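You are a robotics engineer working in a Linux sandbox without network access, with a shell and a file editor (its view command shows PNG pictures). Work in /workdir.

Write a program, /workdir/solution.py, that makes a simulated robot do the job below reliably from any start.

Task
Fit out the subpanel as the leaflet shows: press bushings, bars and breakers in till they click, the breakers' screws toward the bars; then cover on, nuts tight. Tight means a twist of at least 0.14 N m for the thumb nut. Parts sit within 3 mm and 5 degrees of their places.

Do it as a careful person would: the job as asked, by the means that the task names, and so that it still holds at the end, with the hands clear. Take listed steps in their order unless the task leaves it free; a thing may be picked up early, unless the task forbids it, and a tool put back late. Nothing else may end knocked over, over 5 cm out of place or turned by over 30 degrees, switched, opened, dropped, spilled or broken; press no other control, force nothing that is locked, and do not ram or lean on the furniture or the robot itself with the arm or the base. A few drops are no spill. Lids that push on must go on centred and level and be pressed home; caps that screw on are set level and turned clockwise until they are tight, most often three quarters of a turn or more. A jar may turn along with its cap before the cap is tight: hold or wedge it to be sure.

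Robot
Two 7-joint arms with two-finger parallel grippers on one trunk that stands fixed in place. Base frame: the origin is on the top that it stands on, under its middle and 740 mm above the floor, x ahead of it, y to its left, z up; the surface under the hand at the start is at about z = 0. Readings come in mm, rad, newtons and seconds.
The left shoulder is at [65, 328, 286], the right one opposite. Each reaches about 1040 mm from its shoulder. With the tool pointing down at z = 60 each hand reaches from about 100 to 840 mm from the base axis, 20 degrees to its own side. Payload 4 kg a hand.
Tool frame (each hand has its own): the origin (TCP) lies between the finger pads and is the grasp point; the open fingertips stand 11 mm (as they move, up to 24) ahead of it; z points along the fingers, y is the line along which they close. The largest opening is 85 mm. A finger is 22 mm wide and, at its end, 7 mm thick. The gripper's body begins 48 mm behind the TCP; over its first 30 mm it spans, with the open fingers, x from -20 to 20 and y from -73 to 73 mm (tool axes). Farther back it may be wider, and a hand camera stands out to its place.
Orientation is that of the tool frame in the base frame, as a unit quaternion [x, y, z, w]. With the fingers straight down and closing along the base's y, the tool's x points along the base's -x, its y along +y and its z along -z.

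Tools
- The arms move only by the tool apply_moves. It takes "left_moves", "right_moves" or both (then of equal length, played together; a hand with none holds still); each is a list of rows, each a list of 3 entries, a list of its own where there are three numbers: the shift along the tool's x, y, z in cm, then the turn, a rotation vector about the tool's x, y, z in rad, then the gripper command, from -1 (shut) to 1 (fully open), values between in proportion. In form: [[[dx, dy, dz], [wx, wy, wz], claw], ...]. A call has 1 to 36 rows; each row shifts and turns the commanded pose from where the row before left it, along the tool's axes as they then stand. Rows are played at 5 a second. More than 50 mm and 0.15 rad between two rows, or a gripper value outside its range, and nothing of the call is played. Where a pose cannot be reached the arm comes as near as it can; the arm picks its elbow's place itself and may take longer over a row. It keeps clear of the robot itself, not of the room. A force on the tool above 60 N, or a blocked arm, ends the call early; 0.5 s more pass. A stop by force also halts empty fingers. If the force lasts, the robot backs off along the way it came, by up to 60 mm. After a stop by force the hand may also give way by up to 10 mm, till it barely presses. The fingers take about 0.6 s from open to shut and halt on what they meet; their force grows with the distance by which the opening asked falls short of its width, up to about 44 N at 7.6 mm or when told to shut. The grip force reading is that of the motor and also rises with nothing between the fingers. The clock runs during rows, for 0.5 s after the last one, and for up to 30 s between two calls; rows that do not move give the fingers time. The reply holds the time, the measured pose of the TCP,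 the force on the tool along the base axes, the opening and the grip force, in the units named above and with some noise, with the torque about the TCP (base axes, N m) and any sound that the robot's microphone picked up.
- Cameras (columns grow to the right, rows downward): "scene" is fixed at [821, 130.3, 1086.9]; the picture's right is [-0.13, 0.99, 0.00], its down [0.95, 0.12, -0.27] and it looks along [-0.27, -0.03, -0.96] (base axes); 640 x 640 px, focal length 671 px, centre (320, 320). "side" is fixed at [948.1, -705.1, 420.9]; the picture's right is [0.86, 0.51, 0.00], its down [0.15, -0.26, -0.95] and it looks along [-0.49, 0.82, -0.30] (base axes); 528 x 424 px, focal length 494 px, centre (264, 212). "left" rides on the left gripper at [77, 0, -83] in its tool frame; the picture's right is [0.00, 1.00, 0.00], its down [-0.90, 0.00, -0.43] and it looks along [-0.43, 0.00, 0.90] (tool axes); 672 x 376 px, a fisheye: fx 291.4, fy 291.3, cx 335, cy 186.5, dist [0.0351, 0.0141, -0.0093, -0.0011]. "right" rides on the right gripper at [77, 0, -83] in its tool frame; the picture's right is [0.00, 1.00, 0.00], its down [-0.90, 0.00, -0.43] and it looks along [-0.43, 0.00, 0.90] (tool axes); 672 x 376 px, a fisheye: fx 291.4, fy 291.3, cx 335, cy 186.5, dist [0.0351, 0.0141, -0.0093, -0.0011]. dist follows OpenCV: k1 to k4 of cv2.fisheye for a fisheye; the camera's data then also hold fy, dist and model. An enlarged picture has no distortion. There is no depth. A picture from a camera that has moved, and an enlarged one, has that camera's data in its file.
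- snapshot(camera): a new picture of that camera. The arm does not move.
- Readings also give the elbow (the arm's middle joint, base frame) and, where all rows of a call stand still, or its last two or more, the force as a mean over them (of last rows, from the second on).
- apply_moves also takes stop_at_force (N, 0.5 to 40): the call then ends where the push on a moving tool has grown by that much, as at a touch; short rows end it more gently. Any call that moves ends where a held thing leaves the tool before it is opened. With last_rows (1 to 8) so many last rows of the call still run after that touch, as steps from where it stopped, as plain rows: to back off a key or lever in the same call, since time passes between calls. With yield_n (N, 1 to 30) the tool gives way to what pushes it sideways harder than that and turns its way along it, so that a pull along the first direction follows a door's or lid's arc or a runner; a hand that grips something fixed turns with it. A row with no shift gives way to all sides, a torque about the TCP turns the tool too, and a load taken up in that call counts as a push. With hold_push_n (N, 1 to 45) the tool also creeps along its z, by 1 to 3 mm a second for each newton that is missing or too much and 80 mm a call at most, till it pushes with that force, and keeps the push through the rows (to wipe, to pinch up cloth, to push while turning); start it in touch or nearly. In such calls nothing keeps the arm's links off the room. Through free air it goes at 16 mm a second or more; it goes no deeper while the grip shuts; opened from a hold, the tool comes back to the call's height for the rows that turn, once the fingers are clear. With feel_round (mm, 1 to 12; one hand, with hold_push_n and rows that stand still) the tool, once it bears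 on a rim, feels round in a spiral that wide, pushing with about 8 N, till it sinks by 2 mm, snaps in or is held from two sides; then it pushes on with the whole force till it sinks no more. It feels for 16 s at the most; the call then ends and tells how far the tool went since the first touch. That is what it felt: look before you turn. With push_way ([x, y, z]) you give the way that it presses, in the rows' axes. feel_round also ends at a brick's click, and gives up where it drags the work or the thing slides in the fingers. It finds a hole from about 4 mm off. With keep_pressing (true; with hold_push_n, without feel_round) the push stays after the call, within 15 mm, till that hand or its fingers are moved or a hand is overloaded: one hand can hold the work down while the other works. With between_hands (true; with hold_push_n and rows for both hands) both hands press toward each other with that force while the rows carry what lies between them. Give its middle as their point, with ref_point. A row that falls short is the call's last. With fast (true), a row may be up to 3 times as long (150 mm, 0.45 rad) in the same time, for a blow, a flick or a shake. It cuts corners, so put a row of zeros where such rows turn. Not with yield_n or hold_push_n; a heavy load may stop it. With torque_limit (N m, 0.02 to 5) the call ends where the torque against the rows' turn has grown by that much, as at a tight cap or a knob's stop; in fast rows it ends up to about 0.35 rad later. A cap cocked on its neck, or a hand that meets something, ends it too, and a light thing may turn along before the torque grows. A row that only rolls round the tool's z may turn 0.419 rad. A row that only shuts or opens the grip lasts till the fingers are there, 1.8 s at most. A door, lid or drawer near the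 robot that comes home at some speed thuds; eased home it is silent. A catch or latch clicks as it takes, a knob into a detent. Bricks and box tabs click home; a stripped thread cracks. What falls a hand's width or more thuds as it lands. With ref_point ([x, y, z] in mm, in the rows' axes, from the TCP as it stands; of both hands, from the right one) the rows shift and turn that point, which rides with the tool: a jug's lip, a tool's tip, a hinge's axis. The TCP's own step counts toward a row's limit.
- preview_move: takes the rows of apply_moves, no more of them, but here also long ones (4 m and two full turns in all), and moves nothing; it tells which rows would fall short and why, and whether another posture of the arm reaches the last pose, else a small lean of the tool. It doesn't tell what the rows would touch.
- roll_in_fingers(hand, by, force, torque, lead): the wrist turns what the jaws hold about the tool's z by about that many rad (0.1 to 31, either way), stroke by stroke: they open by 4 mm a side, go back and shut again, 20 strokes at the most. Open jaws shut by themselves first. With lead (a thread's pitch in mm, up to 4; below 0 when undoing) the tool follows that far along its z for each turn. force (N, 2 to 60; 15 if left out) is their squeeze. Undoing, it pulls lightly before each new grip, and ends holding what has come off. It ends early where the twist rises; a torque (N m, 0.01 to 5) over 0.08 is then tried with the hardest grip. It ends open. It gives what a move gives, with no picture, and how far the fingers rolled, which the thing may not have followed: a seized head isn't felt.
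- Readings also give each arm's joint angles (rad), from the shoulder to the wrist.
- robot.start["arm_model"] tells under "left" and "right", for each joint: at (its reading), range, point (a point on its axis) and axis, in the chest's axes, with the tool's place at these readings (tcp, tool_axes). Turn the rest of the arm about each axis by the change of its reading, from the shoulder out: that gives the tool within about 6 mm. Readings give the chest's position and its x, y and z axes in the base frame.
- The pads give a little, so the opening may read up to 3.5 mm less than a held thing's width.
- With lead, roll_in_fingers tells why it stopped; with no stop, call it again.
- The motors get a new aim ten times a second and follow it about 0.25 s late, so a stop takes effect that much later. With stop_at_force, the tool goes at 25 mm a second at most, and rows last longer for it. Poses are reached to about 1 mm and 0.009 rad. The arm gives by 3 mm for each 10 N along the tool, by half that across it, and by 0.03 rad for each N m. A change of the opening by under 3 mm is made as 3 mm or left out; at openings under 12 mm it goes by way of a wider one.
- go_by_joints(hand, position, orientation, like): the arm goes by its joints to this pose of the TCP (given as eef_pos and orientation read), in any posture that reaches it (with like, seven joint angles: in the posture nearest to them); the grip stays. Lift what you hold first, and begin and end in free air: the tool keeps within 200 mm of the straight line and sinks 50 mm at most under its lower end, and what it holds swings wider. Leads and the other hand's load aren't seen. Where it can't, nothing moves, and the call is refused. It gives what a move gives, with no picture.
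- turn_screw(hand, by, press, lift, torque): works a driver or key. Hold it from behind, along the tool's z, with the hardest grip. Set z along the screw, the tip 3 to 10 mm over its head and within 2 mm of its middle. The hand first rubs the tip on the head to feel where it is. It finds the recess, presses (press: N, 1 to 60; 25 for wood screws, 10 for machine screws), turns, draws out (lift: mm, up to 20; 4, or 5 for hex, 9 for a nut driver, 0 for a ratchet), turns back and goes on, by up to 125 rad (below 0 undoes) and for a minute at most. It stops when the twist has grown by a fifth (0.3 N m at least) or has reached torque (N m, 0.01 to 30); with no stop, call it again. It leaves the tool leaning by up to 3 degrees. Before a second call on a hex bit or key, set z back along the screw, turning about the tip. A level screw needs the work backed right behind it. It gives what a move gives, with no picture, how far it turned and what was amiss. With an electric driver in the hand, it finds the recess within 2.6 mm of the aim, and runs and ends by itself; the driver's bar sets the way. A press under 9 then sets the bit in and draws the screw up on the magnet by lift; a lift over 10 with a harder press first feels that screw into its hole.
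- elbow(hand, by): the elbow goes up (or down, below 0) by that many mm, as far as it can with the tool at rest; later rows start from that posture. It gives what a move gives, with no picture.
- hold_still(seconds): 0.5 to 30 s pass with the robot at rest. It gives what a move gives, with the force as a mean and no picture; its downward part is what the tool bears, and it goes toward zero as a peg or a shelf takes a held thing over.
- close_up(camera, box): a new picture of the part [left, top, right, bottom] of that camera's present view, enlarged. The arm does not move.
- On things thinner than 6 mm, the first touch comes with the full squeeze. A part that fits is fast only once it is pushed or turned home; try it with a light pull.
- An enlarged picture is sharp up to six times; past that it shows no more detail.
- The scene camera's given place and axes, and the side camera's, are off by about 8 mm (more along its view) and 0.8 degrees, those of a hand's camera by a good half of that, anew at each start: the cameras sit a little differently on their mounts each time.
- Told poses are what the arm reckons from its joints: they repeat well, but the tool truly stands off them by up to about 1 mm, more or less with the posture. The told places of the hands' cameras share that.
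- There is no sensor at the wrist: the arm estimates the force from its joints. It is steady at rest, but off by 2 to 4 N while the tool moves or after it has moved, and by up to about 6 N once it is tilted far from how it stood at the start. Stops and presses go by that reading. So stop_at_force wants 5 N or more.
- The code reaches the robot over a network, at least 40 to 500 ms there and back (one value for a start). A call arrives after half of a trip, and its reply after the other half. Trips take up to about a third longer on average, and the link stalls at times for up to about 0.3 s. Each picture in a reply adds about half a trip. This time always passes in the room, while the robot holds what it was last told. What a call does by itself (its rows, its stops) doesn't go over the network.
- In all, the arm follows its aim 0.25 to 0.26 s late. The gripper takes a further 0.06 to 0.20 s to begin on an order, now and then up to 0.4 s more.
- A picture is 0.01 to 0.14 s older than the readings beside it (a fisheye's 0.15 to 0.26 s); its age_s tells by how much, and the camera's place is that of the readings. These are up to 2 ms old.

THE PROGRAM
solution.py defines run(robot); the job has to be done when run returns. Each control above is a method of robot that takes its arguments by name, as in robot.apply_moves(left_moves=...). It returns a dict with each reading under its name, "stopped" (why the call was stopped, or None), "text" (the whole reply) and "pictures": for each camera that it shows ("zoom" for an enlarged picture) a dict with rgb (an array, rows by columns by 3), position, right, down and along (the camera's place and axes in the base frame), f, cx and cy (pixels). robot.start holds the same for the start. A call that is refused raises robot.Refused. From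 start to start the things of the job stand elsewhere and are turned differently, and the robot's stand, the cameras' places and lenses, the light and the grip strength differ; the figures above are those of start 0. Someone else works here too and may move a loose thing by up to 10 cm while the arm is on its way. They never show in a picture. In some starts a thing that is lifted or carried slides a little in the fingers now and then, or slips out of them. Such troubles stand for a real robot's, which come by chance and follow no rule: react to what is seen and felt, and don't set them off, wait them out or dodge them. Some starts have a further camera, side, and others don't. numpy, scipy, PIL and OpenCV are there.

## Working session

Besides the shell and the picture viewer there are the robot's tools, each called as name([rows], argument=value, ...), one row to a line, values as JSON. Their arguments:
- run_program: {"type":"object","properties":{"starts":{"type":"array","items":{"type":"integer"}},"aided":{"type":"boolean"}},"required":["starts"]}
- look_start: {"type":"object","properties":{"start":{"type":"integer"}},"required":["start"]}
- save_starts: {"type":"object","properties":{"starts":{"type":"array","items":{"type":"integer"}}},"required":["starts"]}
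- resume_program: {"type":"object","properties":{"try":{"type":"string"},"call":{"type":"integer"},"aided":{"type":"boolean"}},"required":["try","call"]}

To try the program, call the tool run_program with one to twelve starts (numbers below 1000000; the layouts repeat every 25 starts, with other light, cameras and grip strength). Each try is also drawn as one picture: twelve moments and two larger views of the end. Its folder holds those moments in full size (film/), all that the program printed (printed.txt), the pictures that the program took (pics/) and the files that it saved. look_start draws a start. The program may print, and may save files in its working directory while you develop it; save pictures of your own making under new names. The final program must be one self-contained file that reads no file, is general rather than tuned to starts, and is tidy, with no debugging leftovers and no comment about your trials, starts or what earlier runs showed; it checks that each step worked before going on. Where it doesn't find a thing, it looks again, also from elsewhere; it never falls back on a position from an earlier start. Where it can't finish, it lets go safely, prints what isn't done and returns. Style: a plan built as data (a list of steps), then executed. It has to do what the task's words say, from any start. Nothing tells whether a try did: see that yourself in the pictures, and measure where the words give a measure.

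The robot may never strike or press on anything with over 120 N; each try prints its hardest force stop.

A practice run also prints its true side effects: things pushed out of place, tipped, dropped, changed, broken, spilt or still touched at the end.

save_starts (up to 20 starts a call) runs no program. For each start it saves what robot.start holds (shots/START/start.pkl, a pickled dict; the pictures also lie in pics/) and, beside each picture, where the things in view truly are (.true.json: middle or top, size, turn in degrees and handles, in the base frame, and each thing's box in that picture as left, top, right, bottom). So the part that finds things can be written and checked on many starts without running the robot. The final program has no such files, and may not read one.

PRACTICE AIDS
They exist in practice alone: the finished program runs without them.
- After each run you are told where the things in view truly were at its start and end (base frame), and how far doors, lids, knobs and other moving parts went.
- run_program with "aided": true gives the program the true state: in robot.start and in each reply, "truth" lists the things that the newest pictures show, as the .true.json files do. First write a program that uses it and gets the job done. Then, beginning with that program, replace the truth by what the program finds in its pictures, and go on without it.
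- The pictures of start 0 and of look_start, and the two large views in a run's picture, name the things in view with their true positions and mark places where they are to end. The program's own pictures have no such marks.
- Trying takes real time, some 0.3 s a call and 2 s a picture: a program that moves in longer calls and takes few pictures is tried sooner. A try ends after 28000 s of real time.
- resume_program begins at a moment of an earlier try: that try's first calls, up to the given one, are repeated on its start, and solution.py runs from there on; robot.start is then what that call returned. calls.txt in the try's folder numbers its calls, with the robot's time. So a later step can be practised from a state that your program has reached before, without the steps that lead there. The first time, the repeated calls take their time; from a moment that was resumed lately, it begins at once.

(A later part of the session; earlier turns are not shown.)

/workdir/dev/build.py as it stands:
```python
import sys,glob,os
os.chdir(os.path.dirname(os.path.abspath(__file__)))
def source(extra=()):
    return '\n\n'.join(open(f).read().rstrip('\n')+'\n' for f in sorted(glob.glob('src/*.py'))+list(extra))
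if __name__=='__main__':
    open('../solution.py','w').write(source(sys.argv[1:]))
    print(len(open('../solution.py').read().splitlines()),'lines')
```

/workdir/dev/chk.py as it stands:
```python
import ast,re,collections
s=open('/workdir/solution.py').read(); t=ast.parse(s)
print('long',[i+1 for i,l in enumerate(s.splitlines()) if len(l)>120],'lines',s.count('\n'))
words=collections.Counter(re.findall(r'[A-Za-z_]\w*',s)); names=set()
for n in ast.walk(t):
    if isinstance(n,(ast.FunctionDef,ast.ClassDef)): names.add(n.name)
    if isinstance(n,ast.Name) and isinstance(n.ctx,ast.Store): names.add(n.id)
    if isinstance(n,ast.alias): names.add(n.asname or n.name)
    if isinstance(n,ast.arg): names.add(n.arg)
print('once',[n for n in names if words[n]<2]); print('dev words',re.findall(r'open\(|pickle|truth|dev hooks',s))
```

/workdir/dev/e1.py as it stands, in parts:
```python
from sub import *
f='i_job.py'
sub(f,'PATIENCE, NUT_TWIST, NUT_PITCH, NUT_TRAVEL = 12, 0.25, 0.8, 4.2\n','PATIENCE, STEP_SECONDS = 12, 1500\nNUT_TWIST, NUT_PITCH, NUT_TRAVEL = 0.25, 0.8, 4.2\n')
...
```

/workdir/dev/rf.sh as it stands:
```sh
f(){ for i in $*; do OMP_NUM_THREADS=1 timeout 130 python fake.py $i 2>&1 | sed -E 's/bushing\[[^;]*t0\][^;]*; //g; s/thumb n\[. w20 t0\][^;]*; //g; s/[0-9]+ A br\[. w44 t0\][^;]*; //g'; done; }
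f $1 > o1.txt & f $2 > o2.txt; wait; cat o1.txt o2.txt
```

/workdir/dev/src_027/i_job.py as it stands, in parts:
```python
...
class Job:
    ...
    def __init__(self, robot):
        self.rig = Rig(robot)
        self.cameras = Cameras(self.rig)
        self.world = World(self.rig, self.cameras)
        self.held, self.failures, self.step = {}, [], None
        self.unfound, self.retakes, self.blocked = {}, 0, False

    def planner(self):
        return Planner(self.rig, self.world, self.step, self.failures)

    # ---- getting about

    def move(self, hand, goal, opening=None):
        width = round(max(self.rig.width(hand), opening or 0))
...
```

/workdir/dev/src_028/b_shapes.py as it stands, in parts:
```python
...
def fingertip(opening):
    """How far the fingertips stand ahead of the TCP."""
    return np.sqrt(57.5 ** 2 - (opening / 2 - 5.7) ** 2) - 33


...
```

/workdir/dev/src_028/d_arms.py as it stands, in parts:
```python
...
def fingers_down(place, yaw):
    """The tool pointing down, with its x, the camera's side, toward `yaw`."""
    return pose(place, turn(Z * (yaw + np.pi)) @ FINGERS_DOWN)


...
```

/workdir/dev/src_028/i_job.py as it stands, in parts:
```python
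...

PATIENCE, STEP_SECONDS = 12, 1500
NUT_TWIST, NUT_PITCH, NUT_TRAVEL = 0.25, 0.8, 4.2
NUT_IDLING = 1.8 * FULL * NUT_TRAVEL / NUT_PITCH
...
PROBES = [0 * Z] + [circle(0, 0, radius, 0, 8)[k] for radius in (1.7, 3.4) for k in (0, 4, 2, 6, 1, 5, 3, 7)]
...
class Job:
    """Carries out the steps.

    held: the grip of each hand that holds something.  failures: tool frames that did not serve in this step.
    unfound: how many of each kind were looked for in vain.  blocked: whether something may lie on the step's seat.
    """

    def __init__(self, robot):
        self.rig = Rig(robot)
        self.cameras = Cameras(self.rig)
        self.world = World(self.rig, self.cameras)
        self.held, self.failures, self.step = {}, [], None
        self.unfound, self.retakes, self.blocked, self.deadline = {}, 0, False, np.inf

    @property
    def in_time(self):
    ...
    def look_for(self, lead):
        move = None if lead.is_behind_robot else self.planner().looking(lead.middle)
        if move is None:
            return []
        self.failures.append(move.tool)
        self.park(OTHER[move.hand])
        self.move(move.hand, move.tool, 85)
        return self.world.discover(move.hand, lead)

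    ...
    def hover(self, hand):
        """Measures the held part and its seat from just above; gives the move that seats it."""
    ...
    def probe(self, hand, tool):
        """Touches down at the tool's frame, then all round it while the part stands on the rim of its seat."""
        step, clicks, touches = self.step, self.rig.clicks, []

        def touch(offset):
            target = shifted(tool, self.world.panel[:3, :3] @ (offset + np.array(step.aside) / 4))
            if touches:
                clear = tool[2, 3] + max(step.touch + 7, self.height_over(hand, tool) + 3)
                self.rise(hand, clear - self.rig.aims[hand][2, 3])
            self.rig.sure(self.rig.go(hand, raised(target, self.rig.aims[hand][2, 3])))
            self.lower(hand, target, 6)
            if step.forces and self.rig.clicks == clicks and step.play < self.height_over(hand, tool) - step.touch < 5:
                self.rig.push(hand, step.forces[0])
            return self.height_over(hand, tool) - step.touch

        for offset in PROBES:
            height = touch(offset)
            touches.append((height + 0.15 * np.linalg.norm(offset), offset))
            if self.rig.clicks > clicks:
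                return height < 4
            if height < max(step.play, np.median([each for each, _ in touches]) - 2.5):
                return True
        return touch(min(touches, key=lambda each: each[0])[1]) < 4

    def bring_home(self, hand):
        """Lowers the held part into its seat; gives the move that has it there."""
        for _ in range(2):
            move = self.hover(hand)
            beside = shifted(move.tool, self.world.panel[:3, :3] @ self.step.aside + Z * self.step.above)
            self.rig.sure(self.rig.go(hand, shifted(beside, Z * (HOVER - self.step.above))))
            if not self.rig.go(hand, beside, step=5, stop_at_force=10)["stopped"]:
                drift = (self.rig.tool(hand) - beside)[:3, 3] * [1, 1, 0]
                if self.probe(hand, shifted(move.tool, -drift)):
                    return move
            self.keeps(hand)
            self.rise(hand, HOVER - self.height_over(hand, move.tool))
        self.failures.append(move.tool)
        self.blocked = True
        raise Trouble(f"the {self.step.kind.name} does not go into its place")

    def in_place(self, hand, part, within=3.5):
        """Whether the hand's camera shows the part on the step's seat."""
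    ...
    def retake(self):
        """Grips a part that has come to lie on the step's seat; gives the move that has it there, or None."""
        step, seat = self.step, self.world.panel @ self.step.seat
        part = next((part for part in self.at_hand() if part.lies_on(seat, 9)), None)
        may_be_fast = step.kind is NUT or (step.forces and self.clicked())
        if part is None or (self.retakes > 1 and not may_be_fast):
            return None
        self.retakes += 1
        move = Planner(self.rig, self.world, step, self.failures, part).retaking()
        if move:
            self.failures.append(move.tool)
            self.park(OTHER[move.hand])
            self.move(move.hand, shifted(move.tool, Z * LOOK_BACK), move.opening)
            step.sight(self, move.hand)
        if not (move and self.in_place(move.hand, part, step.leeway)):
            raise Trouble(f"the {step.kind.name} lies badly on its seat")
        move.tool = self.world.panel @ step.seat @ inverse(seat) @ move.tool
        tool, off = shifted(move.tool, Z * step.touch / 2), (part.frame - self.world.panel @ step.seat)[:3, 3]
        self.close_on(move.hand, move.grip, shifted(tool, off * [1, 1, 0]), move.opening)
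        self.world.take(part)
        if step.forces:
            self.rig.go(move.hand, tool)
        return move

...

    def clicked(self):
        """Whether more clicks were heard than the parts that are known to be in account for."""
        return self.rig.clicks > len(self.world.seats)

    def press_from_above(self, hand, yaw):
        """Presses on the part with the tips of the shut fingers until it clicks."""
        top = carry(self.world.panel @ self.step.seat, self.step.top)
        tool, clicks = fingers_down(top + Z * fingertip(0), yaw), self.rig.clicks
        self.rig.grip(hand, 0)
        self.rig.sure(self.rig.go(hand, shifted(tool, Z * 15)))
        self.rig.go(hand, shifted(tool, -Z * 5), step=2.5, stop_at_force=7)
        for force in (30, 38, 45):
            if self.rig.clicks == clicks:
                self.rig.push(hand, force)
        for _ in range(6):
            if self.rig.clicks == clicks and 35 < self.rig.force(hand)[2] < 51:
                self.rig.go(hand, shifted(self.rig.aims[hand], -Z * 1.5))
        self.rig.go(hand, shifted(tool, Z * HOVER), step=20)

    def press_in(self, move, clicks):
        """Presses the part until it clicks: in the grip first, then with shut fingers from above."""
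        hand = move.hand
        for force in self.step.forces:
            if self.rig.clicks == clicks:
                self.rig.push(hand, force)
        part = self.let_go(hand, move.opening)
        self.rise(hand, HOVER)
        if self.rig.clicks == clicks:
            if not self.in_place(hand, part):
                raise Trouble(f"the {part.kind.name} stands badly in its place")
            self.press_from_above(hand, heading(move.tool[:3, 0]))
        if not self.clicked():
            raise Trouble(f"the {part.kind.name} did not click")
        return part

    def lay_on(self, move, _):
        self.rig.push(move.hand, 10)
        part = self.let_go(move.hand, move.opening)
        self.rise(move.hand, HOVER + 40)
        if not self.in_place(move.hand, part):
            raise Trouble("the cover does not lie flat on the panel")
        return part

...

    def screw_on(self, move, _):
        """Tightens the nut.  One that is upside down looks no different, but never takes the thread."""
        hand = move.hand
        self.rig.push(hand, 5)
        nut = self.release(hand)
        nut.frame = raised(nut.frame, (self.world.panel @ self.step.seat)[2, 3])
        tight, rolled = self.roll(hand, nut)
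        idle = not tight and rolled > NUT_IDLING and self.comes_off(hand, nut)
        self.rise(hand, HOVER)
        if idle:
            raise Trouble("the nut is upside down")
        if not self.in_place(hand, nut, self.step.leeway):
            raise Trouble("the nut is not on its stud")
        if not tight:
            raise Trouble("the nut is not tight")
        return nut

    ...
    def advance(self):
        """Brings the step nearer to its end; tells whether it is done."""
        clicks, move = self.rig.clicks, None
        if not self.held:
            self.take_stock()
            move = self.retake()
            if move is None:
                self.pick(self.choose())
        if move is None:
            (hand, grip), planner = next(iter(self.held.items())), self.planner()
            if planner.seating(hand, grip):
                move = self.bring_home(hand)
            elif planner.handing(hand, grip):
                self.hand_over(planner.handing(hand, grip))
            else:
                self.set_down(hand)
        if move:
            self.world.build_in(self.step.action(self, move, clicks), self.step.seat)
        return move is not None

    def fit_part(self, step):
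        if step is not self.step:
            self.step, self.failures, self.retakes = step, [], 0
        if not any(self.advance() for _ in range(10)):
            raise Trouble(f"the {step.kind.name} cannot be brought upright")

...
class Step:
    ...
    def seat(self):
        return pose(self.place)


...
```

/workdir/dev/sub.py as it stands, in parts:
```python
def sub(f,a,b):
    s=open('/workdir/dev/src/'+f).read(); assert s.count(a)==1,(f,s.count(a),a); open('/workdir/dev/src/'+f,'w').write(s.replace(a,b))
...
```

resume_program(try="029_start201", call=378)

```text
start 201: the program ran to its end; ended at 648 s after 7 calls; force stops 1, the hardest at 63 N; side effects: none; picture: runs/030_start201/film.png
truly, at the start (base frame, mm): subpanel cover middle [606.0, -175.0, 36.0], turned -135.0 degrees; cable bushing middle [656.0, 22.0, 22.0], turned -87.0 degrees; cable bushing middle [703.0, -33.0, 22.0], turned 50.0 degrees; cable bushing middle [472.0, 123.0, 22.0], turned -147.0 degrees; neutral terminal bar middle [392.0, 258.0, 25.0], turned 135.0 degrees; ground terminal bar middle [251.0, 375.0, 7.0], turned 24.0 degrees; double breaker middle [166.0, 173.0, 47.0], turned 135.0 degrees; grey single breaker middle [223.0, 117.0, 47.0], turned 135.0 degrees; black single breaker middle [272.0, 244.0, 47.0], turned 135.0 degrees; black single breaker middle [262.0, 78.0, 47.0], turned 135.0 degrees; white single breaker middle [350.0, 166.0, 47.0], turned 135.0 degrees; grey single breaker middle [207.0, 310.0, 23.0], turned 135.0 degrees; black single breaker middle [311.0, 205.0, 47.0], turned 135.0 degrees; thumb nut middle [518.0, 149.0, 20.0], turned 131.0 degrees; thumb nut middle [448.0, 203.0, 20.0], turned 135.0 degrees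; leaflet middle [287.0, -253.0, 133.0], turned 132.0 degrees
truly, at the end (base frame, mm): subpanel cover middle [606.0, -175.0, 36.0], turned -135.0 degrees; cable bushing middle [375.0, -70.0, 24.0], turned -98.0 degrees; cable bushing middle [333.0, -28.0, 24.0], turned 174.0 degrees; cable bushing middle [418.0, -112.0, 24.0], turned -159.0 degrees; neutral terminal bar middle [483.0, 16.0, 32.0], turned -45.0 degrees; ground terminal bar middle [412.0, 87.0, 32.0], turned 135.0 degrees; double breaker middle [467.0, -65.0, 59.0], turned 135.0 degrees; grey single breaker middle [440.0, -38.0, 59.0], turned 135.0 degrees; black single breaker middle [272.0, 244.0, 47.0], turned 135.0 degrees; black single breaker middle [422.0, -20.0, 59.0], turned 135.0 degrees; white single breaker middle [350.0, 166.0, 47.0], turned 135.0 degrees; grey single breaker middle [207.0, 311.0, 22.0], turned 135.0 degrees; black single breaker middle [404.0, -2.0, 59.0], turned 134.0 degrees; thumb nut middle [518.0, 149.0, 20.0], turned 131.0 degrees; thumb nut middle [448.0, 203.0, 20.0], turned 135.0 degrees; subpanel box middle [413.0, -11.0, 49.0], turned 135.0 degrees
truly, parts that move: flat sample box inner wall turns from 90 (shut) to 0 (open) degrees: 0 at the start, 0 to 0 on the way, 0 at the end
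over None [409.6, 3.3, 352.9] [-0.1, 0.5, 0.5] 
near None [408.9, 4.2, 125.6] [0.6, 0.8, 0.9] 
touch stopped in row 9 (right hand): the force on the tool changed by as much as was asked; the commanded pose now lies on the row's line, as far along as the tool got [408.8, 4.3, 111.0] [1.7, -0.1, 1.2] 
15 None [409.8, 5.3, 110.9] [0.1, -1.3, 15.0] 
30 None [409.6, 5.5, 110.7] [-4.9, -5.1, 30.8] 
40 stopped in row 3 (right hand): the force on the tool passed its limit at 63 N (the readings are from after the stop); the commanded pose is now the measured one [409.8, 5.9, 109.6] [1.4, 1.1, 1.9] : snap
stops so far: 1, the hardest at 6
```

```bash
cd /workdir/dev; export OMP_NUM_THREADS=1; grep -n "click" src/*.py | grep -v '"""' | cut -c1-150; cat > e5.py <<'EOF'
from sub import *
f='i_job.py'
sub(f,'''    unfound: how many of each kind were looked for in vain.  blocked: whether something may lie on the step's seat.
''','''    unfound: how many of each kind were looked for in vain.  blocked: whether something may lie on the step's seat.
    old_clicks: how many were heard in this step before the part last came to its seat.
''')
sub(f,'''        self.unfound, self.retakes, self.blocked, self.deadline = {}, 0, False, np.inf

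''','''        self.unfound, self.retakes, self.blocked = {}, 0, False
        self.old_clicks, self.deadline = 0, np.inf

    @property
    def just_clicked(self):
        return self.rig.clicks > self.old_clicks

''')
sub(f,'''        step, clicks, touches = self.step, self.rig.clicks, []
''','''        step, touches = self.step, []
''')
sub(f,'''if step.forces and self.rig.clicks == clicks and step.play''','''if step.forces and not self.just_clicked and step.play''')
sub(f,'''        for offset in PROBES:
            height = touch(offset)
            touches.append((height + 0.15 * np.linalg.norm(offset), offset))
            if self.rig.clicks > clicks:
                return height < 4
            if height < max(step.play, np.median([each for each, _ in touches]) - 2.5):
                return True
        return touch(min(touches, key=lambda each: each[0])[1]) < 4
''','''        for offset in PROBES:
            height = touch(offset)
            touches.append((height + 0.15 * np.linalg.norm(offset), offset))
            if self.just_clicked:
                break
            if height < max(step.play, np.median([each for each, _ in touches]) - 2.5):
                return True
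        else:
            height = touch(min(touches, key=lambda each: each[0])[1])
        return height < (STACKED if self.just_clicked else 4)
''')
sub(f,'''        """Touches down at the tool's frame, then all round it while the part stands on the rim of its seat."""
''','''        """Touches down at the tool's frame, then all round it while the part stands on the rim of its seat.

        Tells whether it is in.  A click with the hand as high as STACKED came from another part under this one.
        """
''')
sub(f,'PATIENCE, STEP_SECONDS = 12, 1500\n','PATIENCE, STEP_SECONDS, STACKED = 12, 1500, 9.0\n')
sub(f,'''            move = self.hover(hand)
            beside =''','''            move, self.old_clicks = self.hover(hand), self.rig.clicks
            beside =''')
sub(f,'''(step.forces and self.clicked())''','''(step.forces and self.rig.clicks)''')
sub(f,'''        self.retakes += 1
''','''        self.retakes, self.old_clicks = self.retakes + 1, self.rig.clicks
''')
sub(f,'''    def clicked(self):
        """Whether more clicks were heard than the parts that are known to be in account for."""
        return self.rig.clicks > len(self.world.seats)

''','')
sub(f,'''        tool, clicks = fingers_down(top + Z * fingertip(0), yaw), self.rig.clicks
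''','''        tool = fingers_down(top + Z * fingertip(0), yaw)
''')
sub(f,'''        for force in (30, 38, 45):
            if self.rig.clicks == clicks:''','''        for force in (30, 38, 45):
            if not self.just_clicked:''')
sub(f,'''            if self.rig.clicks == clicks and 35 <''','''            if not self.just_clicked and 35 <''')
sub(f,'''    def press_in(self, move, clicks):''','''    def press_in(self, move):''')
sub(f,'''        for force in self.step.forces:
            if self.rig.clicks == clicks:''','''        for force in self.step.forces:
            if not self.just_clicked:''')
sub(f,'''        if self.rig.clicks == clicks:
            if not self.in_place(hand, part):''','''        if not self.just_clicked:
            if not self.in_place(hand, part):''')
sub(f,'''        if not self.clicked():''','''        if not self.rig.clicks:''')
sub(f,'def lay_on(self, move, _):','def lay_on(self, move):')
sub(f,'def screw_on(self, move, _):','def screw_on(self, move):')
sub(f,'''        clicks, move = self.rig.clicks, None
''','''        move = None
''')
sub(f,'self.step.action(self, move, clicks)','self.step.action(self, move)')
sub(f,'''            self.step, self.failures, self.retakes = step, [], 0
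''','''            self.step, self.failures, self.retakes, self.rig.clicks = step, [], 0, 0
''')
EOF
python e5.py; python build.py; python chk.py; grep -n "click" src/*.py | cut -c1-150; grep -n "click\|snap" fake.py
```

```text
src/d_arms.py:122:        self.asked, self.clicks = {hand: 85.0 for hand in HANDS}, 0
src/d_arms.py:130:        self.clicks += "snap" in reply["text"].partition("heard")[2]
src/i_job.py:327:        step, clicks, touches = self.step, self.rig.clicks, []
src/i_job.py:336:            if step.forces and self.rig.clicks == clicks and step.play < self.height_over(hand, tool) - step.touch < 5:
src/i_job.py:343:            if self.rig.clicks > clicks:
src/i_job.py:378:        may_be_fast = step.kind is NUT or (step.forces and self.clicked())
src/i_job.py:400:    def clicked(self):
src/i_job.py:402:        return self.rig.clicks > len(self.world.seats)
src/i_job.py:407:        tool, clicks = fingers_down(top + Z * fingertip(0), yaw), self.rig.clicks
src/i_job.py:412:            if self.rig.clicks == clicks:
src/i_job.py:415:            if self.rig.clicks == clicks and 35 < self.rig.force(hand)[2] < 51:
src/i_job.py:419:    def press_in(self, move, clicks):
src/i_job.py:423:            if self.rig.clicks == clicks:
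src/i_job.py:427:        if self.rig.clicks == clicks:
src/i_job.py:431:        if not self.clicked():
src/i_job.py:432:            raise Trouble(f"the {part.kind.name} did not click")
src/i_job.py:492:        clicks, move = self.rig.clicks, None
src/i_job.py:507:            self.world.build_in(self.step.action(self, move, clicks), self.step.seat)
2595 lines
long [] lines 2595
once ['run']
dev words []
src/d_arms.py:122:        self.asked, self.clicks = {hand: 85.0 for hand in HANDS}, 0
src/d_arms.py:130:        self.clicks += "snap" in reply["text"].partition("heard")[2]
src/i_job.py:19:    old_clicks: how many were heard in this step before the part last came to its seat.
src/i_job.py:28:        self.old_clicks, self.deadline = 0, np.inf
src/i_job.py:31:    def just_clicked(self):
src/i_job.py:32:        return self.rig.clicks > self.old_clicks
src/i_job.py:334:        Tells whether it is in.  A click with the hand as high as STACKED came from another part under this one.
src/i_job.py:345:            if step.forces and not self.just_clicked and step.play < self.height_over(hand, tool) - step.touch < 5:
src/i_job.py:352:            if self.just_clicked:
src/i_job.py:358:        return height < (STACKED if self.just_clicked else 4)
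src/i_job.py:363:            move, self.old_clicks = self.hover(hand), self.rig.clicks
src/i_job.py:389:        may_be_fast = step.kind is NUT or (step.forces and self.rig.clicks)
src/i_job.py:392:        self.retakes, self.old_clicks = self.retakes + 1, self.rig.clicks
src/i_job.py:412:        """Presses on the part with the tips of the shut fingers until it clicks."""
src/i_job.py:419:            if not self.just_clicked:
src/i_job.py:422:            if not self.just_clicked and 35 < self.rig.force(hand)[2] < 51:
src/i_job.py:427:        """Presses the part until it clicks: in the grip first, then with shut fingers from above."""
src/i_job.py:430:            if not self.just_clicked:
src/i_job.py:434:        if not self.just_clicked:
src/i_job.py:438:        if not self.rig.clicks:
src/i_job.py:439:            raise Trouble(f"the {part.kind.name} did not click")
src/i_job.py:519:            self.step, self.failures, self.retakes, self.rig.clicks = step, [], 0, 0
23:        return s.reply('heard: snap' if o.get('hold_push_n',0)>12 else '')
```

```bash
cd /workdir/dev; export OMP_NUM_THREADS=1; timeout 500 bash rf.sh "0" "6" 2>&1 | tail -6; python build.py; python chk.py; rm -rf src_031; cp -r src src_031; cp ../solution.py solution_031.py; tail -8 ../solution.py
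```

```text
neutral[L w12 t0] 28s/0.9; ground [L w56 t3 R w12 t45] 69s/13.7; 20 A br[L w72 t0 R w44 t45] 55s/7.3; 20 A br[L w72 t19 R w44 t60] 47s/3.8; cover[R w12 t0] 28s/0.5; 
== start 0 robot 538 s 269 calls {'joints': 1, 'elbow': 5}
neutral[L w12 t0] 29s/1.2; ground [L w56 t16 R w12 t60] 62s/7.1; 15 A br[L w72 t4 R w44 t45] 58s/2.0; 20 A br[L w72 t0 R w44 t45] 50s/3.3; 15 A br[R w72 t8 L w44 t37] 67s/2.9; cover[R w12 t0] 28s/0.5; 
== start 6 robot 580 s 284 calls {'elbow': 8}
2595 lines
long [] lines 2595
once ['run']
dev words []

def run(robot):
    job, left = Job(robot), list(PLAN)
    if job.persist("getting ready", job.get_ready):
        while left and job.persist(left[0].name, partial(job.fit_part, left[0])):
            left.pop(0)
    job.persist("taking the hands clear", job.recover)
    print("Not done: " + ", ".join(step.name for step in left) if left else "The subpanel is fitted out.")
```

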